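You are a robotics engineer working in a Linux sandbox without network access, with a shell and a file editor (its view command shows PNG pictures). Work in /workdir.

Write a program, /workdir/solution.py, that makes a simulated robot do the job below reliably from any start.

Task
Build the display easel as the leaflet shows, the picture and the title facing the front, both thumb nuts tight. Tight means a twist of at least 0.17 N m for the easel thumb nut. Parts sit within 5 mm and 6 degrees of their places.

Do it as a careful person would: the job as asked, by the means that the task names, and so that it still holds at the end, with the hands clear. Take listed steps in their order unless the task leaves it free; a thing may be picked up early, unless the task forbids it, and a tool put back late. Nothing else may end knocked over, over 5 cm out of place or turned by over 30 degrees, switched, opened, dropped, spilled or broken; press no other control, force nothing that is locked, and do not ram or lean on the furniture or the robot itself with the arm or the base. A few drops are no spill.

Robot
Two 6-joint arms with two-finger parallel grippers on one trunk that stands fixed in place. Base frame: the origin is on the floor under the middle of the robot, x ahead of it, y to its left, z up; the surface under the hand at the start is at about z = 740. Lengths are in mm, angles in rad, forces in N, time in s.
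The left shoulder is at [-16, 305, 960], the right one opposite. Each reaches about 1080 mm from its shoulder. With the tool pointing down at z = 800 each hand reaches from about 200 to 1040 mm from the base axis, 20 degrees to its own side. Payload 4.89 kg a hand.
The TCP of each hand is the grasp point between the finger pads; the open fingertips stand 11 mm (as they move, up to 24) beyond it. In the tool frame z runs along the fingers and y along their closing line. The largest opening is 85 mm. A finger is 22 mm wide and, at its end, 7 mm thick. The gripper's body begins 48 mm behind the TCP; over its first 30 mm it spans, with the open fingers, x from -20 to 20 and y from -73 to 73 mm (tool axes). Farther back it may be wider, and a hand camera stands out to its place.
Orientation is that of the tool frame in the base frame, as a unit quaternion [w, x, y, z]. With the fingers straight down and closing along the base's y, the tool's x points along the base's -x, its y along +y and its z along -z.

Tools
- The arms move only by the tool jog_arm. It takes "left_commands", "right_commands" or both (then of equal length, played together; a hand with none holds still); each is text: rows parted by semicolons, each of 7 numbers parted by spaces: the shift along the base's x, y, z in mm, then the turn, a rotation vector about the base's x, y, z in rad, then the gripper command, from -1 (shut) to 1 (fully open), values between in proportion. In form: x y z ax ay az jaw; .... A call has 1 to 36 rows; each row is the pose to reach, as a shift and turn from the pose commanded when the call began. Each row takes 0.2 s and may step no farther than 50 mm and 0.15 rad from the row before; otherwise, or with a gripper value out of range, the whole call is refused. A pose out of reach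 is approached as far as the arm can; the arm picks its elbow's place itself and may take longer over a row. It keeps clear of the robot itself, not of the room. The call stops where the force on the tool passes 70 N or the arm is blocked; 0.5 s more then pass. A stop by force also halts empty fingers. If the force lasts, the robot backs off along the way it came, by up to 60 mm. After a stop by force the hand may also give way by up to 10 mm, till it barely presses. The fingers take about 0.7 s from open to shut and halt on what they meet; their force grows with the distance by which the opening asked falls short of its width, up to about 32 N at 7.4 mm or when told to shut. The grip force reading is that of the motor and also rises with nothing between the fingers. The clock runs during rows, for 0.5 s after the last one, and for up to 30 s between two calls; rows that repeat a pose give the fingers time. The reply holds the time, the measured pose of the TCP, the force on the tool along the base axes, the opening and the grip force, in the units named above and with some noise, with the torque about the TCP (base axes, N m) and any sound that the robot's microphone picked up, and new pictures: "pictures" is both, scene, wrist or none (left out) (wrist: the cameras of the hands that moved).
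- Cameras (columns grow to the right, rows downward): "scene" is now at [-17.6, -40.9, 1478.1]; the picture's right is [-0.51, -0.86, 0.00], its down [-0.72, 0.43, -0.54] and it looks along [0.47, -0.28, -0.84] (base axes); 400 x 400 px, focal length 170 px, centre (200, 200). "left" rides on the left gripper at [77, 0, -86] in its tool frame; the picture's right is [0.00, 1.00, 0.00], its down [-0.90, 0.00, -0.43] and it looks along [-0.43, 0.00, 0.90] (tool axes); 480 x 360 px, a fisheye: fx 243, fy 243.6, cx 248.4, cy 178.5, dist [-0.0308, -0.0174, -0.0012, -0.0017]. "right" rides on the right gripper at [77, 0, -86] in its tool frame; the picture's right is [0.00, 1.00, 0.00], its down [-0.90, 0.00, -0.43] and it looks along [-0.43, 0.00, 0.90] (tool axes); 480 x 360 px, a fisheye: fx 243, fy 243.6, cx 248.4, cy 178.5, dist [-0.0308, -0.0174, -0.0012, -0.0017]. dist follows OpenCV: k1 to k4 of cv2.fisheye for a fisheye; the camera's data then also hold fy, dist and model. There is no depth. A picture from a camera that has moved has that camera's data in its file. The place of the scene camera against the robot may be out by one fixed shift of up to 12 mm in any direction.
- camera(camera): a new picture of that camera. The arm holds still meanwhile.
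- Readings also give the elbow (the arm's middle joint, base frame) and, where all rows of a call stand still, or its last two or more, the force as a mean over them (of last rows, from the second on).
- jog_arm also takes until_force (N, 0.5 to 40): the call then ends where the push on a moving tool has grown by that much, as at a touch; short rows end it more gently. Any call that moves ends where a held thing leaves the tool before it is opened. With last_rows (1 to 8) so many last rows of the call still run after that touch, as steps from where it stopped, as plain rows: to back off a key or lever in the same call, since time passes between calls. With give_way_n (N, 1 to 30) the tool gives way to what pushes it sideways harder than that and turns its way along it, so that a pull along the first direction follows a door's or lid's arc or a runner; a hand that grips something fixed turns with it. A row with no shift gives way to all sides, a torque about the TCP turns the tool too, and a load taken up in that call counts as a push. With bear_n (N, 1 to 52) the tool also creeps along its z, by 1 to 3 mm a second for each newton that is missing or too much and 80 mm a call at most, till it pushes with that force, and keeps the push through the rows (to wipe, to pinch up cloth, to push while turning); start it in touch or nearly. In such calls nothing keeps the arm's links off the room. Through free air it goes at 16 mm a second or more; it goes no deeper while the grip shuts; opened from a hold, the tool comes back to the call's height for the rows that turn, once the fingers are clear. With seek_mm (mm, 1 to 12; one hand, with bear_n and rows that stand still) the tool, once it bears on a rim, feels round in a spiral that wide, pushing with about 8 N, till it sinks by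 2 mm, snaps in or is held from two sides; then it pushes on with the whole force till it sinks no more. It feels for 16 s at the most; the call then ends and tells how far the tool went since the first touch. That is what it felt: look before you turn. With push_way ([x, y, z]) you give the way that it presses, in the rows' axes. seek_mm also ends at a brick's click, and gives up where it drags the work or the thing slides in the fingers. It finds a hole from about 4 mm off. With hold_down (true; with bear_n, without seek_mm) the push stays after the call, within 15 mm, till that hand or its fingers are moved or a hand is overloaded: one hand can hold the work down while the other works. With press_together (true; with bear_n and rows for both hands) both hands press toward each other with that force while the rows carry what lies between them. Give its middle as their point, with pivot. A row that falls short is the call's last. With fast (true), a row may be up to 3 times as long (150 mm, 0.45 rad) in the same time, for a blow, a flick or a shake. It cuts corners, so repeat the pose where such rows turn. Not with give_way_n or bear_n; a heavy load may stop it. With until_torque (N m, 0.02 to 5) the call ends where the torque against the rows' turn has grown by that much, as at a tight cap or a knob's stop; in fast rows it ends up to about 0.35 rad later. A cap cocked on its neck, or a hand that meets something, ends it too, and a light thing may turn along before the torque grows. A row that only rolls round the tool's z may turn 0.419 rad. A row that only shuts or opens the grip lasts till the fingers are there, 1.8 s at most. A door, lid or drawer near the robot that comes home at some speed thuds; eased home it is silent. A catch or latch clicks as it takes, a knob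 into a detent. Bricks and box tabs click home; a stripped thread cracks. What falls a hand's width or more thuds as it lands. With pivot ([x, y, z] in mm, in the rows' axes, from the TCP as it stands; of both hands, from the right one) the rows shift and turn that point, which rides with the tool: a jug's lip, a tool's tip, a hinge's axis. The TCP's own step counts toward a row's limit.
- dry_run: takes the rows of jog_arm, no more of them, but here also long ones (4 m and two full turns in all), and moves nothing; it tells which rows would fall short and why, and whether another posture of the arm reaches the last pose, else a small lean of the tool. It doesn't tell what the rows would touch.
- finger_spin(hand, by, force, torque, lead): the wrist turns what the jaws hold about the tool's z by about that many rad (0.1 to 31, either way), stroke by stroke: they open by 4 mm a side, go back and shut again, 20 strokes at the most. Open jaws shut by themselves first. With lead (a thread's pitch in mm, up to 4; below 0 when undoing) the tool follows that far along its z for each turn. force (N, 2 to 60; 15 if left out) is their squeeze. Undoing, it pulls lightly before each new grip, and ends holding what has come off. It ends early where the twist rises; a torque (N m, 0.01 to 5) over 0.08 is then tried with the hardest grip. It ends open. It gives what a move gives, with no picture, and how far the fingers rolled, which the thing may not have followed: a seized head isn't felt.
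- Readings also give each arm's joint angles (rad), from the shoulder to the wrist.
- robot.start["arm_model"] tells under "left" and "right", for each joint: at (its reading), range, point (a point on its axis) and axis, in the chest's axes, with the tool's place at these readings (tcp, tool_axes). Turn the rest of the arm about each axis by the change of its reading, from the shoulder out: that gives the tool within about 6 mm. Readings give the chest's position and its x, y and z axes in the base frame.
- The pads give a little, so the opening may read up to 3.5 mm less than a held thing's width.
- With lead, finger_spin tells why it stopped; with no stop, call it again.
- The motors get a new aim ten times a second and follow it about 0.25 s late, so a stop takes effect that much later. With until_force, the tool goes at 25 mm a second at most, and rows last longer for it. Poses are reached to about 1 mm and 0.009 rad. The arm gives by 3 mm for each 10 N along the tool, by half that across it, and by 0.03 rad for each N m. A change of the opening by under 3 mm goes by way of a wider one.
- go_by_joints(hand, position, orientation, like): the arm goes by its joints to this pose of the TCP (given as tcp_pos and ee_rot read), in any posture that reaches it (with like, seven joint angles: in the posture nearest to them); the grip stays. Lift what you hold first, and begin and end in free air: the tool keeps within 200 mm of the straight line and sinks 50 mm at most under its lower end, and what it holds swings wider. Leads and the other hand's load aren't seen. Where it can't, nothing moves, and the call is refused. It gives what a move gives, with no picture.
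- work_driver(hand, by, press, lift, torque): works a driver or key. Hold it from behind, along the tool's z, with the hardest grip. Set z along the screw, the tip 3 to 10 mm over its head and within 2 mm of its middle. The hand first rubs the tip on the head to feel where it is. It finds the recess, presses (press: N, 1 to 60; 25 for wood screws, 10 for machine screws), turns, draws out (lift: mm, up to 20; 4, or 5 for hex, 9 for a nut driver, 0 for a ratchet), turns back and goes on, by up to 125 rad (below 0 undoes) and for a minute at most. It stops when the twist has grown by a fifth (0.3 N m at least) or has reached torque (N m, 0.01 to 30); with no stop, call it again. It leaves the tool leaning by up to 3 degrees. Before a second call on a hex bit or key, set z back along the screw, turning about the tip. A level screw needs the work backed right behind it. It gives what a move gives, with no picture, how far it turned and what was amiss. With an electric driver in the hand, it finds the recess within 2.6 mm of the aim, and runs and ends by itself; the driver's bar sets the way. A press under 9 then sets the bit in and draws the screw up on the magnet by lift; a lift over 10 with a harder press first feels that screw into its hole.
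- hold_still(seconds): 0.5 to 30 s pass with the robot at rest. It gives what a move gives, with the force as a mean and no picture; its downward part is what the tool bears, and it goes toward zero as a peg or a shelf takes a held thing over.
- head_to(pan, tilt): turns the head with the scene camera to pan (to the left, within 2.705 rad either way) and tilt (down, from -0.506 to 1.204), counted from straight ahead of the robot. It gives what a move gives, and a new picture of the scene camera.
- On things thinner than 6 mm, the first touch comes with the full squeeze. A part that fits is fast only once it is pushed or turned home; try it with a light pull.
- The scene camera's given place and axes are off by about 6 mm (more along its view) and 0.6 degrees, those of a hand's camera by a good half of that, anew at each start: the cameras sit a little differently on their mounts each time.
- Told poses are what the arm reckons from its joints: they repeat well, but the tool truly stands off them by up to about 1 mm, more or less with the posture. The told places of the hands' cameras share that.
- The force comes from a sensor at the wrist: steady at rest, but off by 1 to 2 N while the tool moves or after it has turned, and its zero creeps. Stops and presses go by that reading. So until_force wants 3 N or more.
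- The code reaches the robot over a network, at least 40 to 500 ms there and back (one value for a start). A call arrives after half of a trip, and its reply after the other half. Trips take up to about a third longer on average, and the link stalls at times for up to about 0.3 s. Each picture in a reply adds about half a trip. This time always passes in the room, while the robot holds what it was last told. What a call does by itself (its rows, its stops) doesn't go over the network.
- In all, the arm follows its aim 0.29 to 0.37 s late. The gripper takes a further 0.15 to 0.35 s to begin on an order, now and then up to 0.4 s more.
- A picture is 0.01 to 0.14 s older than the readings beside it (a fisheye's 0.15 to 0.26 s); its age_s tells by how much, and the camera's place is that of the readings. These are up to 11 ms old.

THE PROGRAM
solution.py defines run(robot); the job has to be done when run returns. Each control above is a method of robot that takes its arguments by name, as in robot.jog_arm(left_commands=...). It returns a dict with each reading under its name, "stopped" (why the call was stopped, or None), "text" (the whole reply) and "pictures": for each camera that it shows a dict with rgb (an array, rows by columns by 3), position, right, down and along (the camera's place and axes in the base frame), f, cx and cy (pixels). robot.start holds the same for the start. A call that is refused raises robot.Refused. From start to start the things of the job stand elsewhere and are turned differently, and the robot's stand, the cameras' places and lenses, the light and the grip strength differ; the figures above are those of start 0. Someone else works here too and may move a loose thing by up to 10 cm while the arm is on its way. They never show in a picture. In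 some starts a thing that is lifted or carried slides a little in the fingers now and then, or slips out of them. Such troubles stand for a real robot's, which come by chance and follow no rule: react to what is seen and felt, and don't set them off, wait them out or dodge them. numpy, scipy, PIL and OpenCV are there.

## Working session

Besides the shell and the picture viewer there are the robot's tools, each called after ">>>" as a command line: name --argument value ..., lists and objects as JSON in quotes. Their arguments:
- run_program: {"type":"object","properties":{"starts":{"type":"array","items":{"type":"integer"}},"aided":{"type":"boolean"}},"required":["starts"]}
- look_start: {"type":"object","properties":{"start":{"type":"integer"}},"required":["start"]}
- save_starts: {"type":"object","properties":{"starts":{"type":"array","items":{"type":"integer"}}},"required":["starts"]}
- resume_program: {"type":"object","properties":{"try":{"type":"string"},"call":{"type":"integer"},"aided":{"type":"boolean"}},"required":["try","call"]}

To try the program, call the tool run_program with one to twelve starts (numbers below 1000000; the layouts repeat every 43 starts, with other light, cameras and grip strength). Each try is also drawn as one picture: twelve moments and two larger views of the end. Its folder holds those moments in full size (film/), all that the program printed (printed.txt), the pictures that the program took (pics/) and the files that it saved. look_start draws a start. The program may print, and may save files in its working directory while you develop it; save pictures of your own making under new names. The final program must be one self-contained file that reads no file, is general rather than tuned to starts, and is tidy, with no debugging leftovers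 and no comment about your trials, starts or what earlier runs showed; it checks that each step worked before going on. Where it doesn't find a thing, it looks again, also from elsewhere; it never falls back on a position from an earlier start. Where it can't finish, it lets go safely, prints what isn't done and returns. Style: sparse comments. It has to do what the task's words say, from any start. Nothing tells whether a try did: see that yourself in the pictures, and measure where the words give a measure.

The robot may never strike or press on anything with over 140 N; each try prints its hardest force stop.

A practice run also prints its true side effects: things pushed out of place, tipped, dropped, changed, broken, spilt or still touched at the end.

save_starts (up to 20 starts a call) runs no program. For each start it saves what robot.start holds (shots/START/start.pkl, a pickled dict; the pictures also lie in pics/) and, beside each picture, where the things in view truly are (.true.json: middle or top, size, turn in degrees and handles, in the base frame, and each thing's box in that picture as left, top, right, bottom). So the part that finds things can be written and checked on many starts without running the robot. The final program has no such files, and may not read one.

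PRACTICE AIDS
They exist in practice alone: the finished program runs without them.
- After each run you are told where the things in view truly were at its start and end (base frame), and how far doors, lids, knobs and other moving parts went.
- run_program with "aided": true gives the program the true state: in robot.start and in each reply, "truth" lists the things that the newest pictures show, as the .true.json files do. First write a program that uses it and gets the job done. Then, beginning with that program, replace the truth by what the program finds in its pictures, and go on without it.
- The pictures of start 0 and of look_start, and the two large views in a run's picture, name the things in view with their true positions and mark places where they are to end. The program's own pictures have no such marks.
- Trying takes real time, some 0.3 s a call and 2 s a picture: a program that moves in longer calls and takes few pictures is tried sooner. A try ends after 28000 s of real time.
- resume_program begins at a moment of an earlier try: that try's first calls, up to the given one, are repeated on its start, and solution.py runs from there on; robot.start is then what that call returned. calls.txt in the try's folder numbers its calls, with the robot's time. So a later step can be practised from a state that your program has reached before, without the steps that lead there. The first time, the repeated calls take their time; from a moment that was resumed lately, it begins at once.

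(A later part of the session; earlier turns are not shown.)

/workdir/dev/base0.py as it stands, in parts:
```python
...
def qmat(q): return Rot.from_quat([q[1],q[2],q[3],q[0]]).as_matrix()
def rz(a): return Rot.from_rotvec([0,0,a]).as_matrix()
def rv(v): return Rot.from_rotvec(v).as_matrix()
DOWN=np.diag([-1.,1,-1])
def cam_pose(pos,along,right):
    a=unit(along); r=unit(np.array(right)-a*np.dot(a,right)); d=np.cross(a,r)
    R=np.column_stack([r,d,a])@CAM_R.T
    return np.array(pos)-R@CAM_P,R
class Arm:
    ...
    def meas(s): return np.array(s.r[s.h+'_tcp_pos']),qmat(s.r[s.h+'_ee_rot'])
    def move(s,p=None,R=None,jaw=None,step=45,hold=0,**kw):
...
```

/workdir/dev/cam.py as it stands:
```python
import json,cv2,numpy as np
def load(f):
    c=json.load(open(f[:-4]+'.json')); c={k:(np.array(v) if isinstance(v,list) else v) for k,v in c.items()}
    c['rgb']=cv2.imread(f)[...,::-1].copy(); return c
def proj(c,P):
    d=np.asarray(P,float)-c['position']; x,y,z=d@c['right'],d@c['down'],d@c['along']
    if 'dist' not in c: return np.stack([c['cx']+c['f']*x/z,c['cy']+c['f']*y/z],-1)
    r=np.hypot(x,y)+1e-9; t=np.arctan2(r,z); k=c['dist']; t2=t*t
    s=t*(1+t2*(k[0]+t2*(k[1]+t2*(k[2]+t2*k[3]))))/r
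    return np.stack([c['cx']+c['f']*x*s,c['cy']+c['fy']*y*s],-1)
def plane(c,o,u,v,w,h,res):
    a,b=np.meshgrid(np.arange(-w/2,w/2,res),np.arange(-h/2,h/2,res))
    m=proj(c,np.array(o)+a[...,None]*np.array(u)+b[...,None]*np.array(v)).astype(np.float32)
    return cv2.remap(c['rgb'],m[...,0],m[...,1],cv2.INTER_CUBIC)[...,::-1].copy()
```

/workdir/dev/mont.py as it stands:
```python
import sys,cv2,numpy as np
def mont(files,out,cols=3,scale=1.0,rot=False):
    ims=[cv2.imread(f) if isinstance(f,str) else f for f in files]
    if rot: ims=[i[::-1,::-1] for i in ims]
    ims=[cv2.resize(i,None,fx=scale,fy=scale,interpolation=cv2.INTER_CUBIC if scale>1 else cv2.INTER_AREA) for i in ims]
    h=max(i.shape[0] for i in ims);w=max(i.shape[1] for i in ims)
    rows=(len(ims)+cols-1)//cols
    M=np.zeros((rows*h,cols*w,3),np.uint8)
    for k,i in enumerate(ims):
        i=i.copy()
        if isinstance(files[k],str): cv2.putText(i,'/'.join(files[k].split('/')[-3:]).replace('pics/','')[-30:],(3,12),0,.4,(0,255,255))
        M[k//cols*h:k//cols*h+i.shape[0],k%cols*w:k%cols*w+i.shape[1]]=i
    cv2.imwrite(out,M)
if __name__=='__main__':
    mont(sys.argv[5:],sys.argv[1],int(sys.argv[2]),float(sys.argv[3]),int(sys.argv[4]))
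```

View /workdir/tmp/a.png

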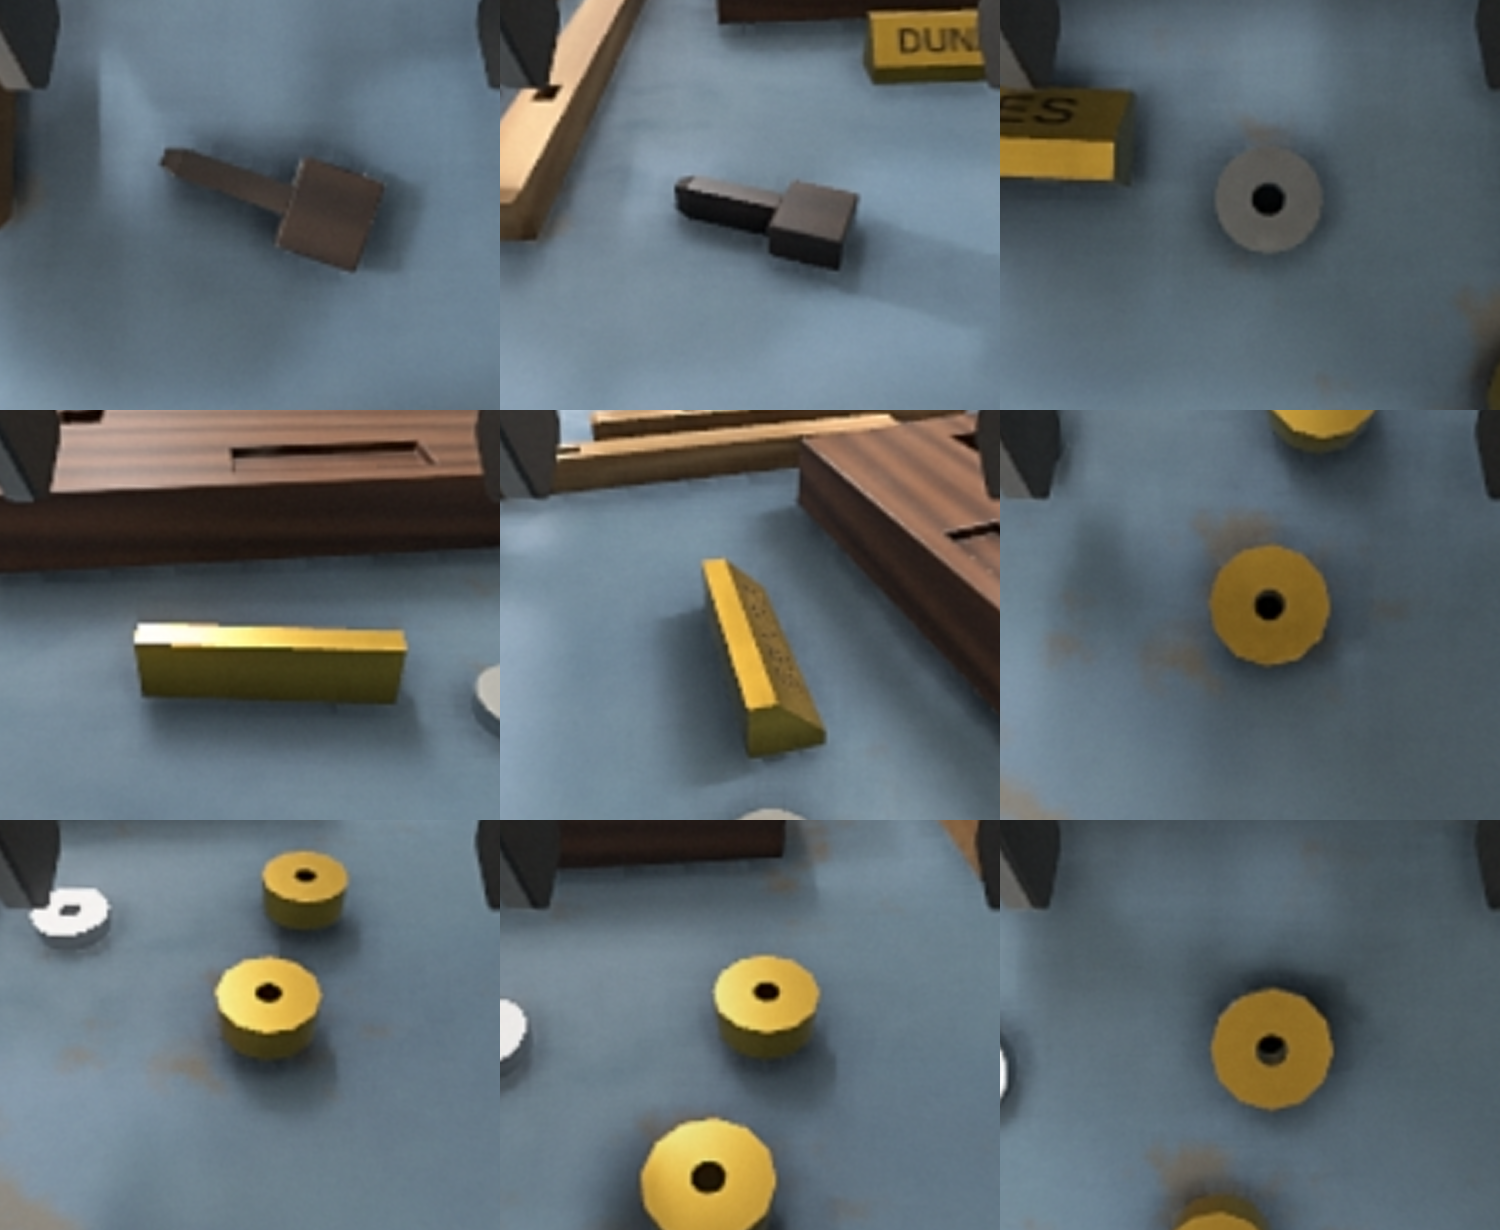

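```bash
cd /workdir && python3 - <<'E'
import sys;sys.path.insert(0,'dev')
import pickle,cv2,numpy as np
from mont import mont
T,out=pickle.load(open('runs/006_start17/survey.pkl','rb'))
from cam import plane
ims=[]
def view(k,i,du,dv,w,h,res,swap=False):
    r=out[k][1];c=r['pictures']['right'];t=r['truth'][i]; assert t['name']==T[i]['name']
    p=np.array(t['centre']); a=np.radians(t['yaw']); u=np.array([np.cos(a),np.sin(a),0]); v=np.array([-u[1],u[0],0]);p[2]=t['foot_top_z'][1]
    if swap: u,v=v,-u
    im=plane(c,p+u*du+v*dv,u,-v,w,h,res); im=(255*(im/255.)**.7).astype(np.uint8)
    for x in range(0,int(w),10): cv2.line(im,(int(x/res),0),(int(x/res),6),(0,0,255))
    for x in range(0,int(h),10): cv2.line(im,(0,int(x/res)),(6,int(x/res)),(0,0,255))
    ims.append(im)
for a in((0,0,-80,10),(1,0,0,-30),(2,0,80,10),(17,7,-70,0),(18,7,70,0),(19,7,0,0),(20,9,-70,0),(21,9,70,0),(22,9,0,0),(23,10,-70,0),(24,10,70,0),(25,10,0,0)): view(*a,100,60,.2)
for a in((4,1,-80,0),(7,1,-80,0),(6,1,90,0)): view(*a,100,60,.2,True)
mont(ims,'tmp/a.png',3)
mont([out[k][1]['pictures']['right']['rgb'][::-1,::-1,::-1] for k in (35,36,37,3,19,7)],'tmp/b.png',3,1.2)
E
```

```text
(no output)
```

View /workdir/tmp/a.png

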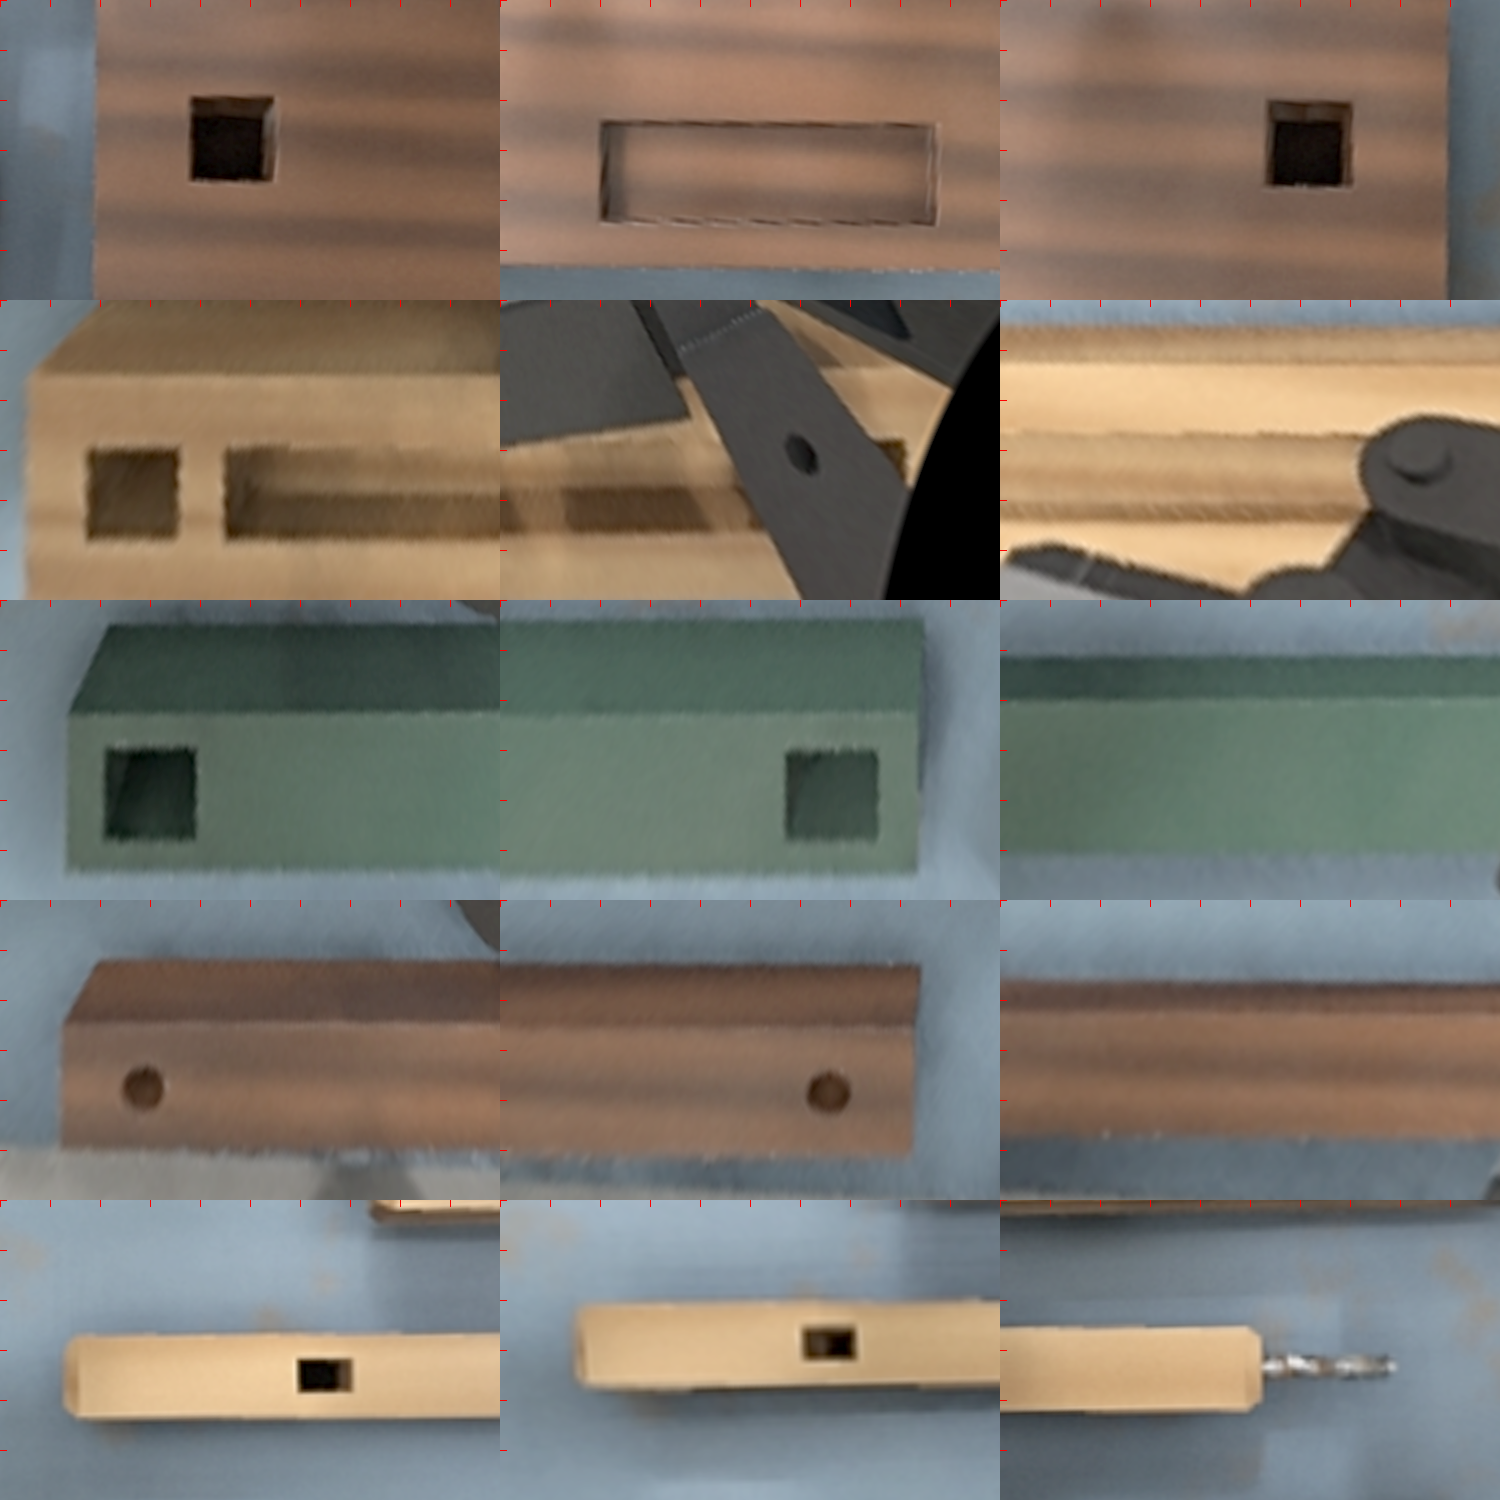

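View /workdir/tmp/b.png

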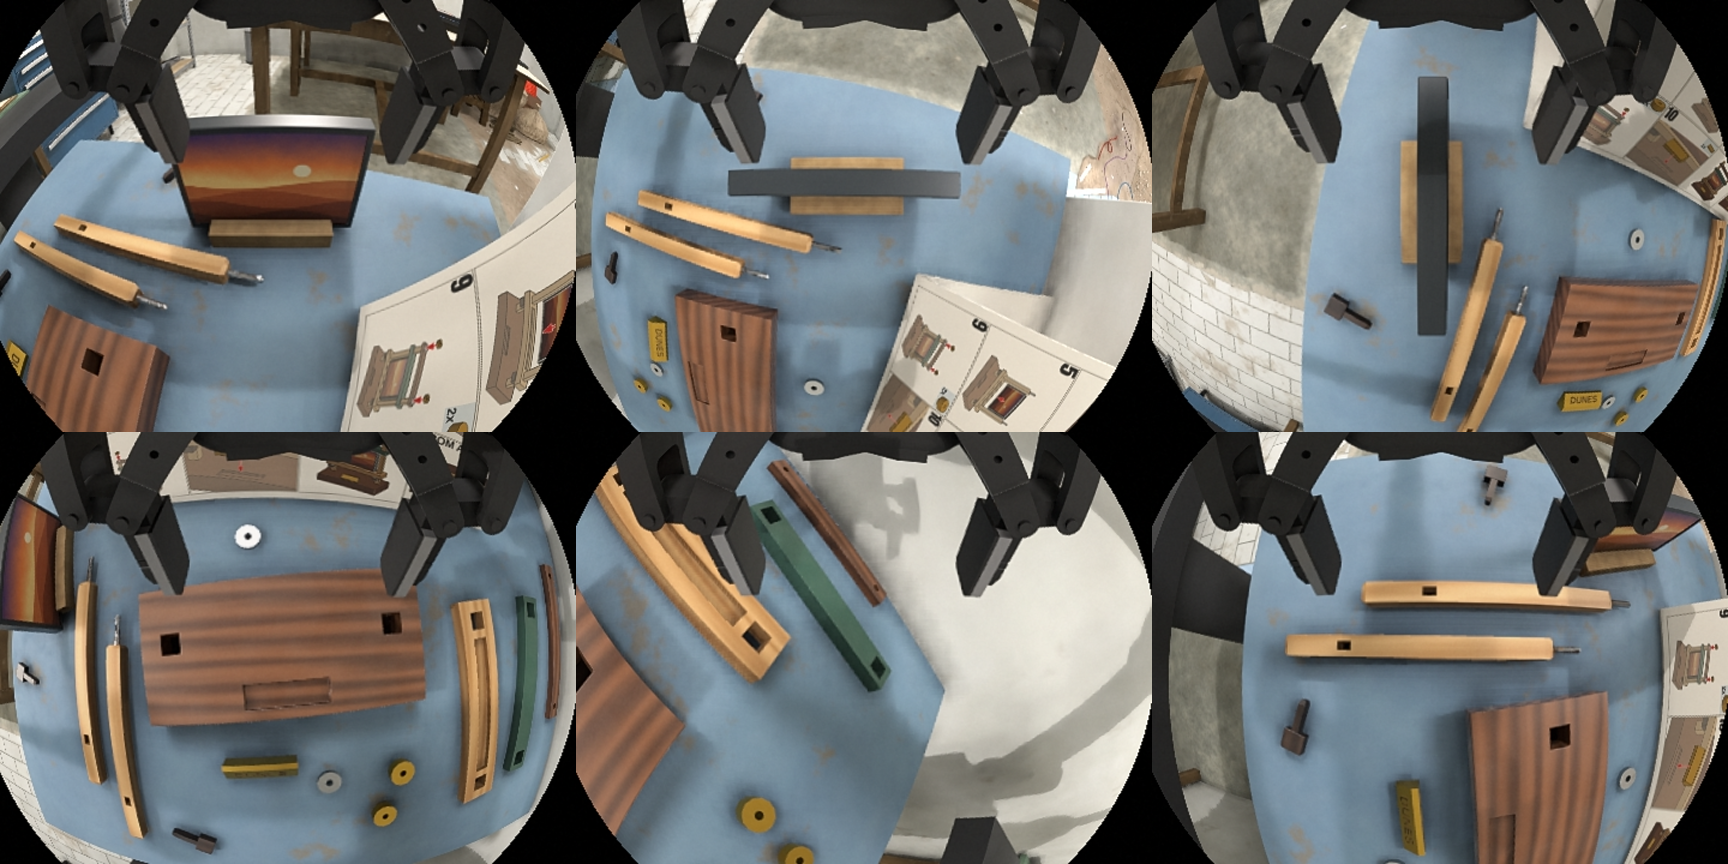

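```bash
cd /workdir
cat dev/base0.py > solution.py; cat >> solution.py <<'E'
def run(robot):
    L,A=Arm(robot,'left'),Arm(robot,'right')
    out=[]
    def err(a,tag):
        p,R=a.meas(); print(tag,np.round(p-a.p,2),np.round(Rot.from_matrix(R@a.R.T).as_rotvec(),4),a.r[a.h+'_grip_width'],a.r['time_s'],[l for l in a.r['text'].split('\n') if 'reach' in l])
    L.move([500,300,1050],DOWN)
    A.move([500,-200,1000],DOWN);err(A,'nohold')
    A.r=robot.hold_still(seconds=.5);err(A,'.5')
    A.r=robot.hold_still(seconds=1);err(A,'1.5')
    for d in([.3,0,0],[.3,0,0],[0,.3,0],[0,0,-.3],[-1,0,0],[0,-2,0],[5,5,5],[0,0,-30],[-5,-3,25]):
        A.move(A.p+d);err(A,str(d))
    A.move([500,-200,1000],DOWN)
    p,R=cam_pose([490,60,1060],[0,-1,0],[1,0,0]); 
    L.move([520,200,1100],rz(-np.pi/2)@DOWN)
    L.move(p,R,hold=3,pictures='both');err(L,'L');out.append(('side',L.r))
    A.move(R=rz(np.pi/2)@DOWN,hold=3,pictures='both');err(A,'rot');out.append(('open',A.r))
    for j in(.5,0,-.5,-1):
        A.move(jaw=j,hold=5,pictures='both');err(A,'jaw%s'%j);out.append(('jaw',A.r))
    A.move(R=DOWN,hold=3,pictures='both');out.append(('shut side',A.r))
    A.move(R=rz(-np.pi/2)@DOWN,hold=3,pictures='both');out.append(('cam side',A.r))
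    A.move(R=DOWN)
    L.move(L.p+[0,200,0])
    A.move([450,-560,950],rz(-np.pi/2)@DOWN,hold=3,pictures='wrist');out.append(('wall',A.r))
    A.move([350,-660,950],rz(-np.pi/2)@DOWN,hold=3,pictures='wrist');out.append(('wall',A.r));err(A,'w')
    A.move([450,-660,900],rv([-.9,0,0])@rz(-np.pi/2)@DOWN,hold=3,pictures='wrist');out.append(('wall',A.r));err(A,'w')
    r=A.move([450,-860,900],step=6,until_force=3);print('\n'.join(l for l in r['text'].split('\n') if not l.startswith(('left','chest','head'))))
    A.move(A.p+[0,60,0])
    pickle.dump(out,open('survey.pkl','wb'))
E
```

```text
(no output)
```

>>> run_program --starts '[17]'

```text
start 17: the program ran to its end; ended at 61 s after 30 calls; force stops 0; side effects: none; picture: runs/007_start17/film.png
truly, at the start (base frame, mm): weighted easel plinth middle [565.0, -291.0, 755.0], turned -84.0 degrees; easel post middle [476.0, -136.0, 748.0], turned -91.0 degrees; tusk peg middle [365.0, -200.0, 745.0], turned -19.0 degrees; thick washer middle [662.0, -260.0, 743.0], turned -72.0 degrees; easel post middle [539.0, -95.0, 748.0], turned -90.0 degrees; tusk peg middle [529.0, 16.0, 745.0], turned 163.0 degrees; thick washer middle [442.0, -334.0, 743.0], turned -171.0 degrees; wide picture ledge middle [504.0, -495.0, 748.0], turned 9.0 degrees; display picture middle [649.0, -36.0, 796.0], turned 13.0 degrees; clamp bar middle [521.0, -580.0, 748.0], turned -1.0 degrees; head rail middle [575.0, -659.0, 746.0], turned 3.0 degrees; sloped title block middle [458.0, -272.0, 750.0], turned -85.0 degrees; easel thumb nut middle [400.0, -392.0, 747.0], turned 86.0 degrees; easel thumb nut middle [448.0, -403.0, 747.0], turned -121.0 degrees; grooved picture block middle [649.0, -36.0, 749.0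], turned 13.0 degrees; easel leaflet middle [799.0, -306.0, 873.0], turned -91.0 degrees
truly, at the end (base frame, mm): weighted easel plinth middle [565.0, -291.0, 755.0], turned -84.0 degrees; easel post middle [476.0, -136.0, 748.0], turned -91.0 degrees; tusk peg middle [365.0, -200.0, 745.0], turned -19.0 degrees; thick washer middle [662.0, -260.0, 743.0], turned -72.0 degrees; easel post middle [539.0, -95.0, 748.0], turned -90.0 degrees; tusk peg middle [529.0, 16.0, 745.0], turned 163.0 degrees; thick washer middle [442.0, -334.0, 743.0], turned -171.0 degrees; wide picture ledge middle [504.0, -495.0, 748.0], turned 9.0 degrees; display picture middle [649.0, -36.0, 796.0], turned 13.0 degrees; clamp bar middle [521.0, -580.0, 748.0], turned -1.0 degrees; head rail middle [575.0, -659.0, 746.0], turned 3.0 degrees; sloped title block middle [458.0, -272.0, 750.0], turned -85.0 degrees; easel thumb nut middle [400.0, -392.0, 747.0], turned 86.0 degrees; easel thumb nut middle [448.0, -403.0, 747.0], turned -121.0 degrees; grooved picture block middle [649.0, -36.0, 749.0], turned 13.0 degrees
nohold [-0.9  0.4 -0.1] [-0.004  0.004  0.002] 85.2 4.5 []
.5 [-0.7 -0.1  0. ] [0.    0.002 0.002] 85.2 5.5 []
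1.5 [-0.7 -0.1  0. ] [0.    0.002 0.002] 85.2 7.1 []
[0.3, 0, 0] [ 0.  -0.7  0.1] [0.    0.002 0.002] 85.2 8.1 []
[0.3, 0, 0] [-0.3 -0.7  0.1] [0.    0.002 0.002] 85.2 9.0 []
[0, 0.3, 0] [0.  0.1 0. ] [0.    0.002 0.002] 85.2 9.9 []
[0, 0, -0.3] [0.  0.  0.3] [0.    0.002 0.002] 85.2 10.8 []
[-1, 0, 0] [-0.5 -0.6  0.6] [0.    0.002 0.002] 85.2 11.8 []
[0, -2, 0] [-0.4 -0.4  0.3] [0.002 0.002 0.002] 85.2 12.7 []
[5, 5, 5] [-0.4  0.4 -0.4] [0.    0.002 0.002] 85.2 13.6 []
[0, 0, -30] [-0.3  0.1  0.6] [0.    0.002 0.002] 85.2 14.6 []
[-5, -3, 25] [-0.3 -0.3 -0.1] [0.002 0.    0.002] 85.2 15.5 []
L [-0.1  -0.25 -0.14] [ 0.0013  0.0048 -0.003 ] 85.2 22.7 []
rot [ 0.  -0.1  0.1] [ 0.      0.0028 -0.0057] 85.2 26.5 []
jaw0.5 [0.  0.  0.2] [0.0014 0.0042 0.0028] 64.3 29.3 []
jaw0 [0.  0.  0.2] [0.0014 0.0042 0.0028] 42.5 31.7 []
jaw-0.5 [0.  0.  0.2] [0.0014 0.0042 0.0028] 21.1 34.3 []
jaw-1 [ 0.  -0.1  0.2] [0.0014 0.0042 0.0028] 0.0 37.0 []
w [ 2.3  7.7 -1.6] [-0.0637  0.0354  0.0156] 0.0 55.5 []
w [-0.4  0.3  0.3] [ 0.0018  0.0025 -0.0012] 0.0 58.2 []
STOP stopped in row 4 (right hand): the force on the tool changed by as much as was asked; the commanded pose now lies on the row's line, as far along as the tool got
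time_s: 59.9
right_tcp_pos: [449.2, -674.5, 900.3]
right_ee_rot: [0.306, 0.637, 0.637, -0.307]
right_ft_force: [0.3, 2.0, 0.1]
right_moment: [-0.02, 0.05, -0.03]
right_grip_width: 0.0
right_grasp_force: 24.9
right_joint angles: [-0.511, 0.332, 0.0, 2.423, 3.302, 2.321, 0.838]
right_elbow: [184.0, -482.0, 1361.9]
right joints allow a turn about the tool's z of: [2.094, -3.84]
stopped in row 4 (right hand): the force on the tool changed by as much as was asked; the commanded pose now lies on the row's line, as far along as the tool got
```

```bash
cd /workdir && python3 - <<'E'
import sys;sys.path.insert(0,'dev')
import pickle,cv2,numpy as np
from mont import mont
from cam import *
out=pickle.load(open('runs/007_start17/survey.pkl','rb'))
print('\n'.join(l for l in out[-2][1]['text'].split('\n') if not l.startswith(('left','chest','head'))))
ims=[]
for k in (0,1,3,5,6,7):
    r=out[k][1];c=r['pictures']['left'] if 'left' in r['pictures'] else None
    print(k,list(r['pictures']))
    if c is None: continue
    p=np.array(r['right_tcp_pos']);im=plane(c,p+[0,0,120],[-1,0,0],[0,0,-1],240,320,.5);im=(255*(im/255.)**.6).astype(np.uint8)
    for x in range(0,480,40): cv2.line(im,(x,0),(x,8),(0,0,255));cv2.line(im,(x,556),(x,564),(0,0,255))
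    for x in range(0,640,40): cv2.line(im,(0,x),(8,x),(0,0,255));cv2.line(im,(236,x),(244,x),(0,0,255))
    ims.append(im)
ims+=[out[k][1]['pictures']['right']['rgb'][::-1,::-1,::-1] for k in(-3,-2,-1)]
mont(ims,'tmp/a.png',4)
E
```

```text
time_s: 55.5
right_tcp_pos: [352.3, -652.3, 948.4]
right_ee_rot: [0.01, 0.701, 0.712, -0.035]
right_ft_force: [12.1, 30.1, -5.3]
right_mean force: [11.88, 30.2, -3.91]
right_moment: [-2.4, 0.74, 0.6]
right_grip_width: 0.0
right_grasp_force: 24.7
right_joint angles: [-0.998, -0.234, 0.0, 2.304, 2.103, 1.632, 0.557]
right_elbow: [12.1, -332.9, 1372.9]
right joints allow a turn about the tool's z of: [2.443, -3.491]
0 ['scene', 'left']
1 ['scene', 'right']
3 ['scene', 'right']
5 ['scene', 'right']
6 ['scene', 'right']
7 ['scene', 'right']
```

View /workdir/tmp/a.png

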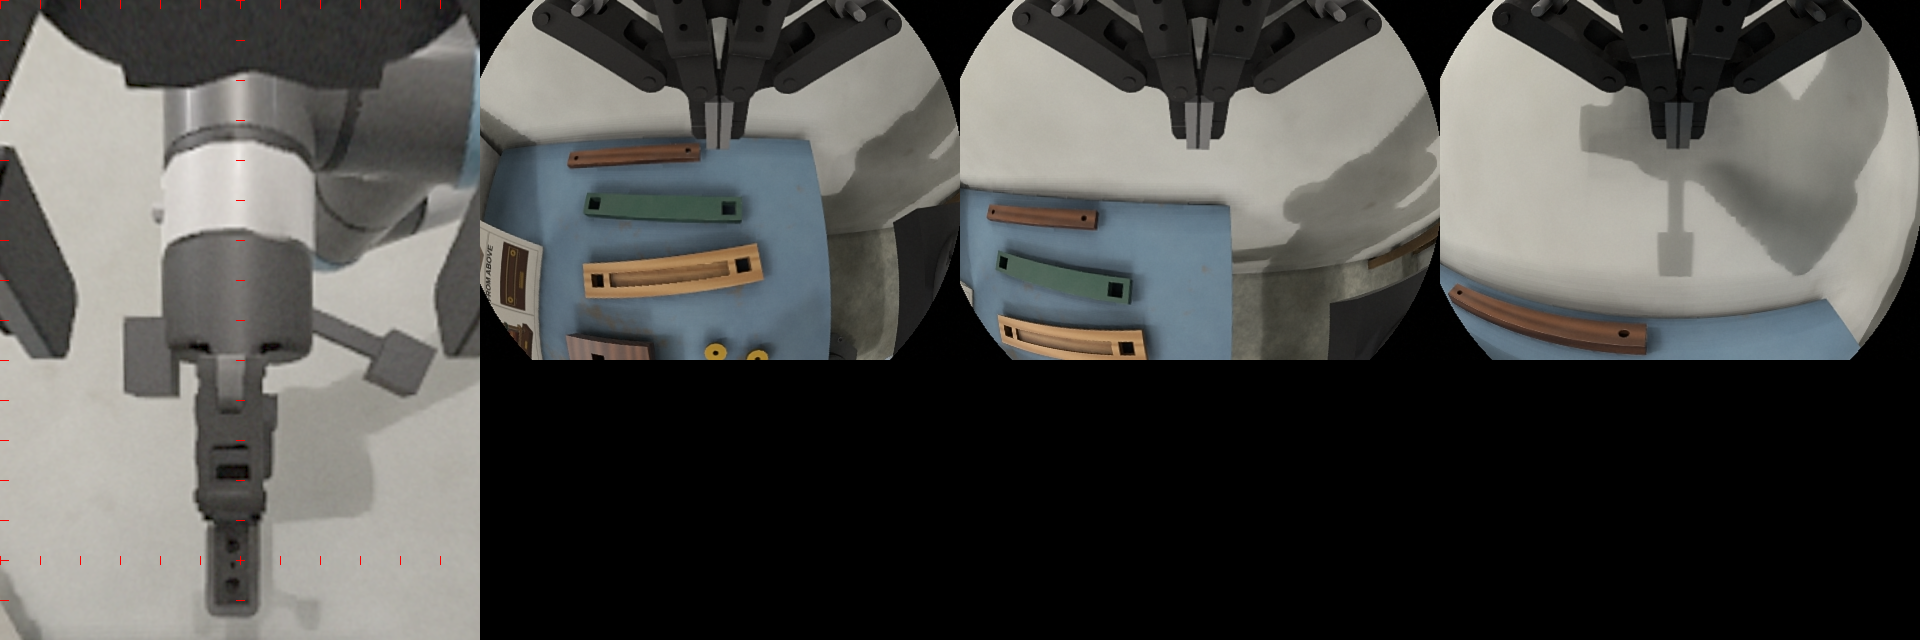

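```bash
cd /workdir && cat > dev/table.py <<'E'
import sys;sys.path.insert(0,'/workdir/dev')
import pickle,cv2,numpy as np
from mont import mont
from cam import *
from layouts import things
ims=[]
for s in (0,1,3,5,13,21):
    d=pickle.load(open(f'/workdir/shots/{s}/start.pkl','rb'))
    for h in('scene','left','right'):
        im=plane(d['pictures'][h],[650,-150,740],[0,-1,0],[-1,0,0],1400,1200,4)
        ims.append(im)
mont(ims,'/workdir/tmp/a.png',6,.9)
E
python3 dev/table.py
```

```text
(no output)
```

View /workdir/tmp/a.png

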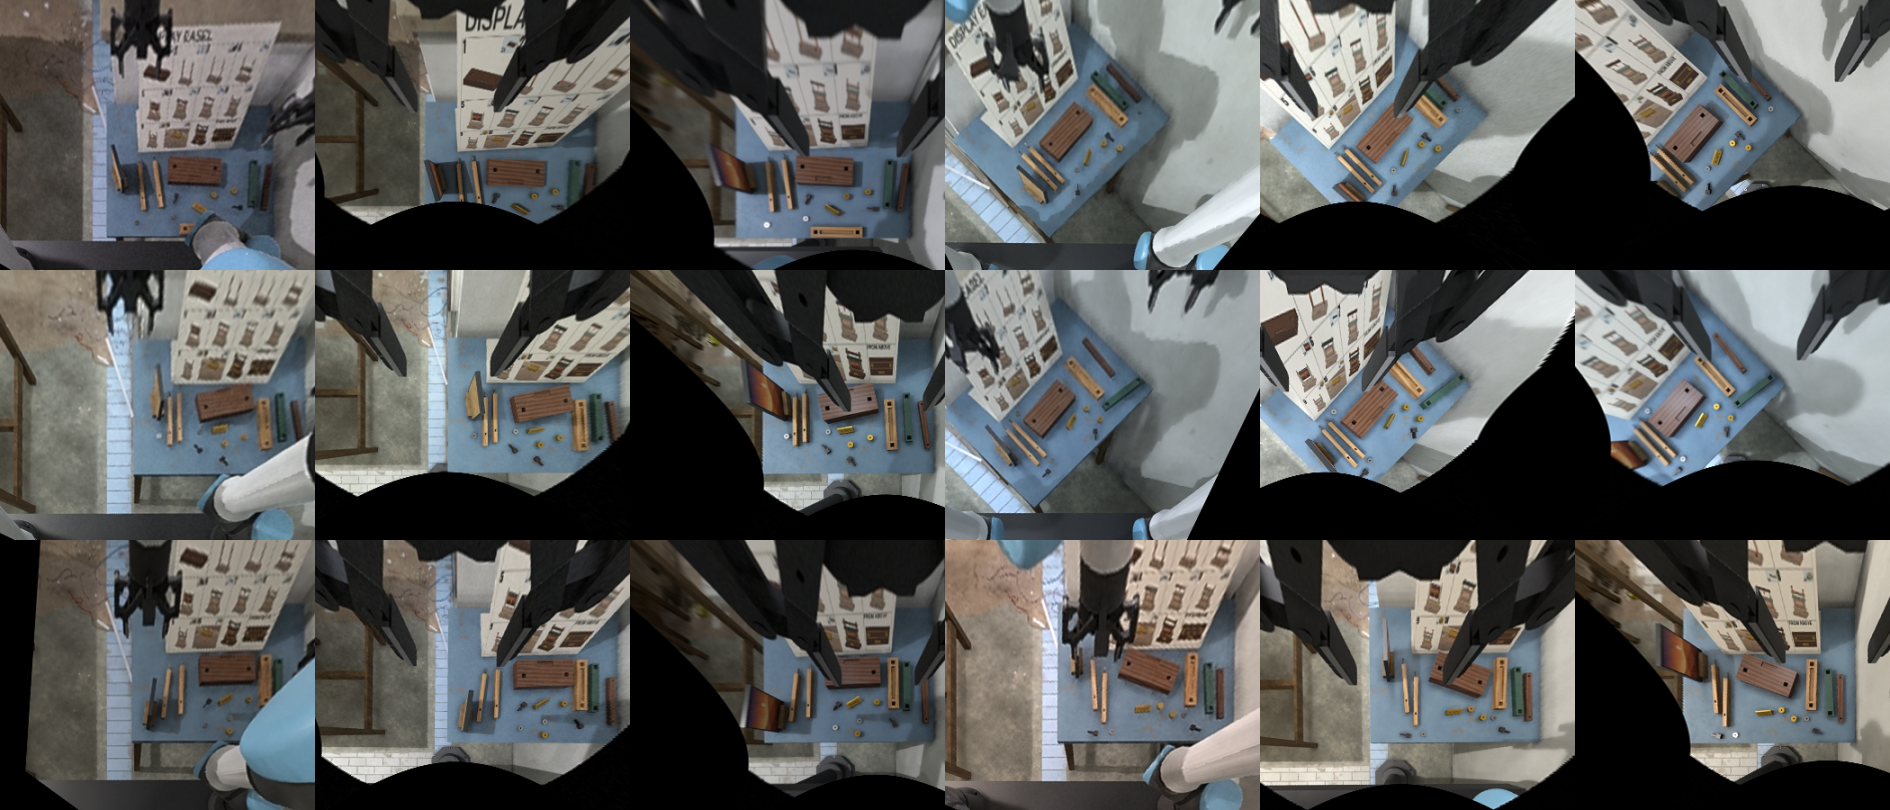

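```bash
cd /workdir && python3 - <<'E'
import sys;sys.path.insert(0,'dev')
import pickle,cv2,numpy as np
from mont import mont
from cam import *
from base0 import qmat
Ms=[];ims=[];G=[]
for s in range(46):
    d=pickle.load(open(f'shots/{s}/start.pkl','rb'))
    for h in('left','right'):
        c=d['pictures'][h];R=qmat(d[h+'_ee_rot']);p=np.array(d[h+'_tcp_pos'])
        Ms.append(np.r_[R.T@(c['position']-p),R.T@c['along'],R.T@c['right'],d[h+'_grip_width']]); G.append(c['rgb'])
        if (s,h) in((17,'right'),(22,'right'),(5,'left'),(15,'right')):
            im=cv2.resize((255*(c['rgb'][...,::-1]/255.)**.5).astype(np.uint8),None,fx=4,fy=4,interpolation=cv2.INTER_CUBIC)
            for x in(-11,11):
              for y in(-42.6,42.6,-49.6,49.6):
                for z in(11,-26.5):
                    u=proj(c,p+R@[x,y,z]);cv2.circle(im,tuple(int(v) for v in (u+.5)*4),2,(0,0,255),-1)
            ims.append(im[760:,100:1060])
np.set_printoptions(suppress=True,precision=4)
print(np.mean(Ms,0),np.std(Ms,0))
mont(ims,'tmp/a.png',2,.9)
E
```

```text
[ 76.8783   0.016  -85.5386  -0.4302   0.0003   0.9027   0.0003   1.
  -0.0003  85.1848] [0.5942 0.5284 0.6846 0.0009 0.0012 0.0004 0.001  0.     0.0011 0.0779]
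```

View /workdir/tmp/a.png

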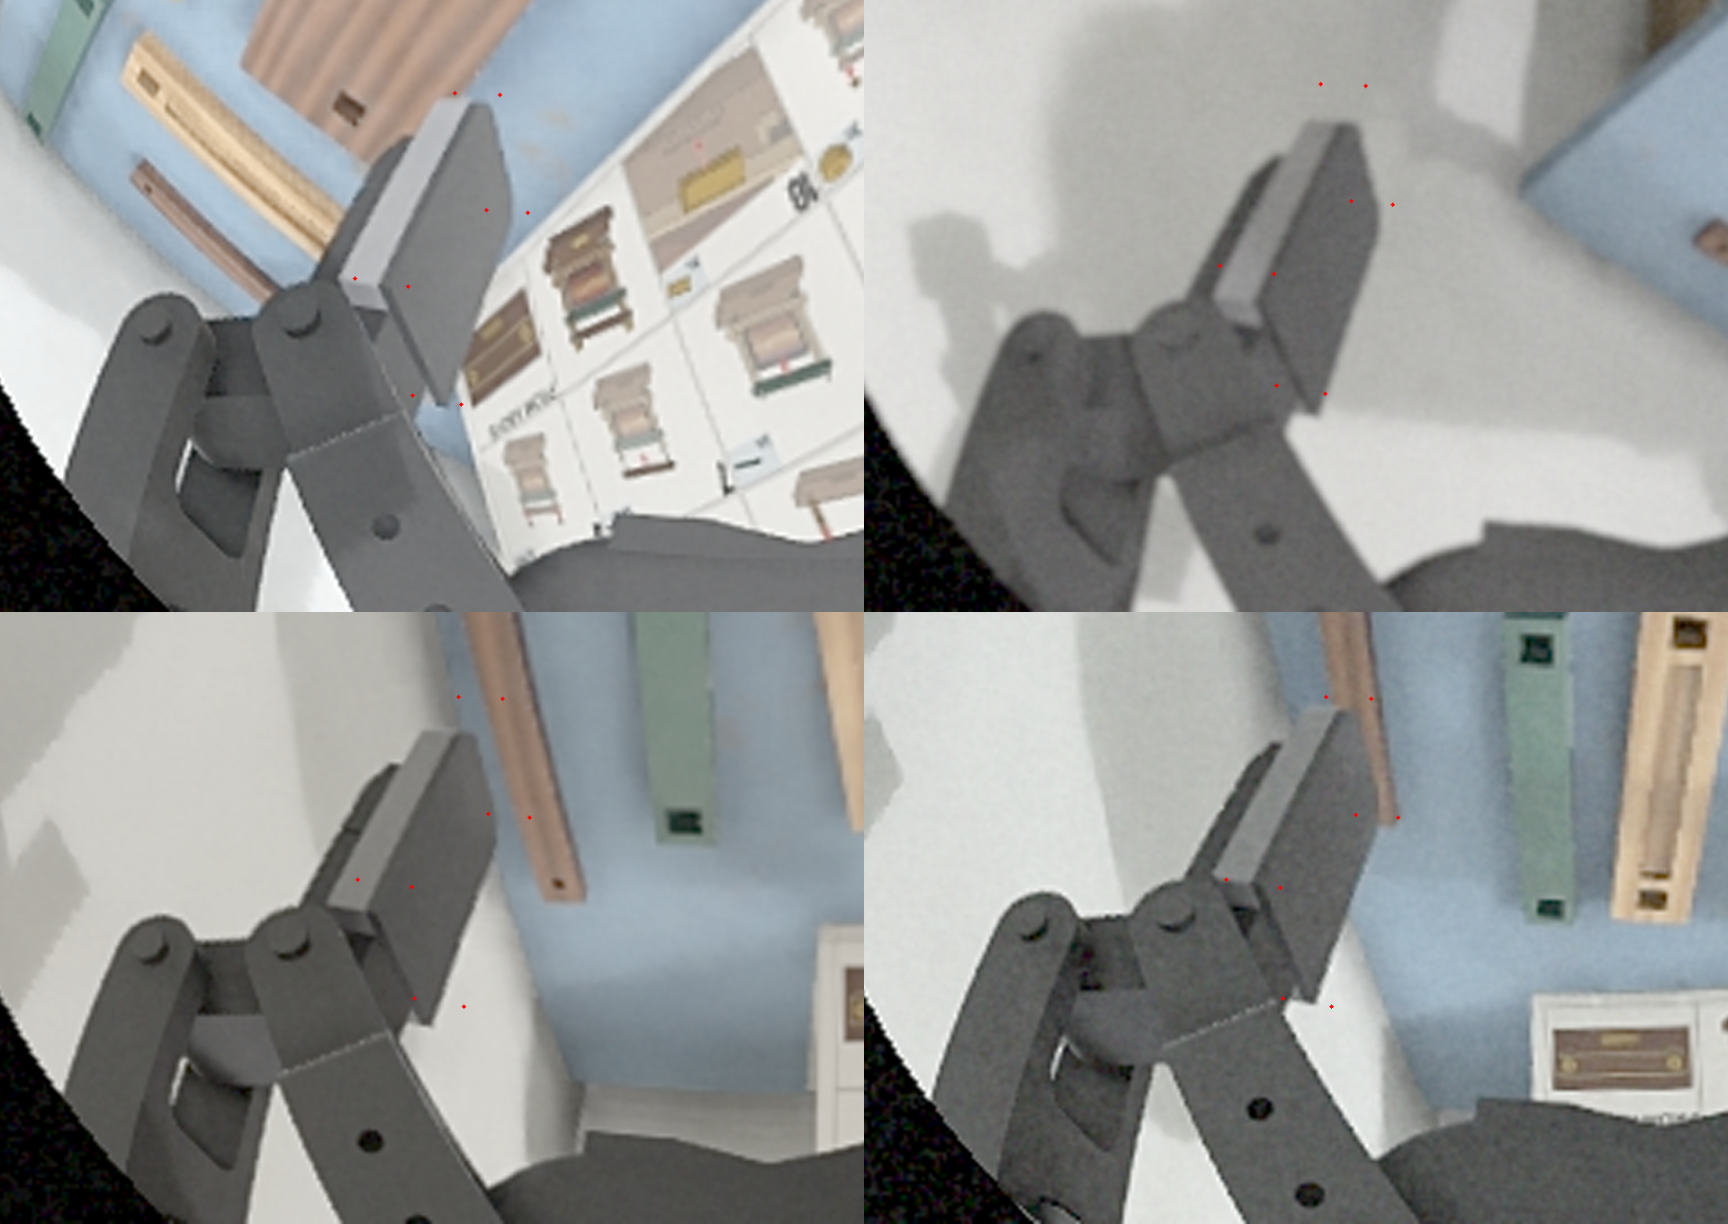

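```bash
cd /workdir && python3 - <<'E'
import sys;sys.path.insert(0,'dev')
import pickle,cv2,numpy as np
from base0 import qmat
np.set_printoptions(suppress=True,precision=4,linewidth=150)
def M(d,h):
    c=d['pictures'][h];R=qmat(d[h+'_ee_rot']);p=np.array(d[h+'_tcp_pos']);C=np.array([c['right'],c['down'],c['along']])
    return np.r_[R.T@(c['position']-p),R.T@c['along'],C@(p-c['position'])]
print(M(pickle.load(open('shots/17/start.pkl','rb')),'right'))
for out in(pickle.load(open('runs/006_start17/survey.pkl','rb'))[1],pickle.load(open('runs/007_start17/survey.pkl','rb'))):
    A=[M(r,'right') for t,r in out if 'right' in r['pictures']]
    print(np.mean(A,0),'\n',np.std(A,0))
def fk(q,s):
    phi=-s*q[0];er=np.array([np.cos(phi),np.sin(phi),0]);et=np.array([-er[1],er[0],0]);ez=np.array([0,0,1.])
    B=np.array([60,420*s,960.]);d=lambda a:np.sin(a)*er+np.cos(a)*ez
    W1=B+425*d(q[1])+392*d(q[1]+q[3]);t=q[1]+q[3]-q[4]
    W=W1-s*134*et+100*d(t+np.pi/2)
    return W,[W+242*(np.sin(q[5])*d(t+np.pi)+k*s*np.cos(q[5])*et) for k in(1,-1)]
out=pickle.load(open('runs/006_start17/survey.pkl','rb'))[1]
E=np.array([np.array(fk(r['right_joint angles'],-1)[1])-r['right_tcp_pos'] for t,r in out]);print(np.abs(E).max(0))
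E
```

```text
[ 76.8731  -0.174  -86.1471  -0.4299  -0.0003   0.9028   0.1788  32.3696 110.8258]
[ 76.8021  -0.1766 -86.1428  -0.4297   0.0001   0.903    0.1361  32.3386 110.7868] 
 [0.1985 0.2484 0.1705 0.0009 0.001  0.0004 0.2366 0.1882 0.1789]
[ 76.7678   0.0807 -85.9932  -0.4298   0.0008   0.9029  -0.2046  32.3585 110.6382] 
 [0.3393 0.2402 0.1689 0.0006 0.0009 0.0003 0.2317 0.386  0.1404]
[[124.9912 267.9138   0.9379]
 [  1.1177   0.9162   0.9379]]
```

```bash
cd /workdir && python3 - <<'E'
import sys;sys.path.insert(0,'dev')
import pickle,cv2,numpy as np
out=pickle.load(open('runs/006_start17/survey.pkl','rb'))[1]
m=np.mean([r['pictures']['right']['rgb'] for t,r in out if r['right_grip_width']>85],0)
im=cv2.resize((255*(m[...,::-1]/255.)**.5).astype(np.uint8),None,fx=6,fy=6,interpolation=cv2.INTER_CUBIC)
for x in range(40,260,10): 
    for y in range(210,360,10): cv2.circle(im,(x*6+3,y*6+3),1,(0,0,255),-1)
    cv2.putText(im,str(x),(x*6-10,207*6),0,.4,(0,0,255))
for y in range(210,360,10): cv2.putText(im,str(y),(36*6-10,y*6+6),0,.4,(0,0,255))
cv2.imwrite('tmp/a.png',im[200*6:,30*6:260*6])
E
```

```text
(no output)
```

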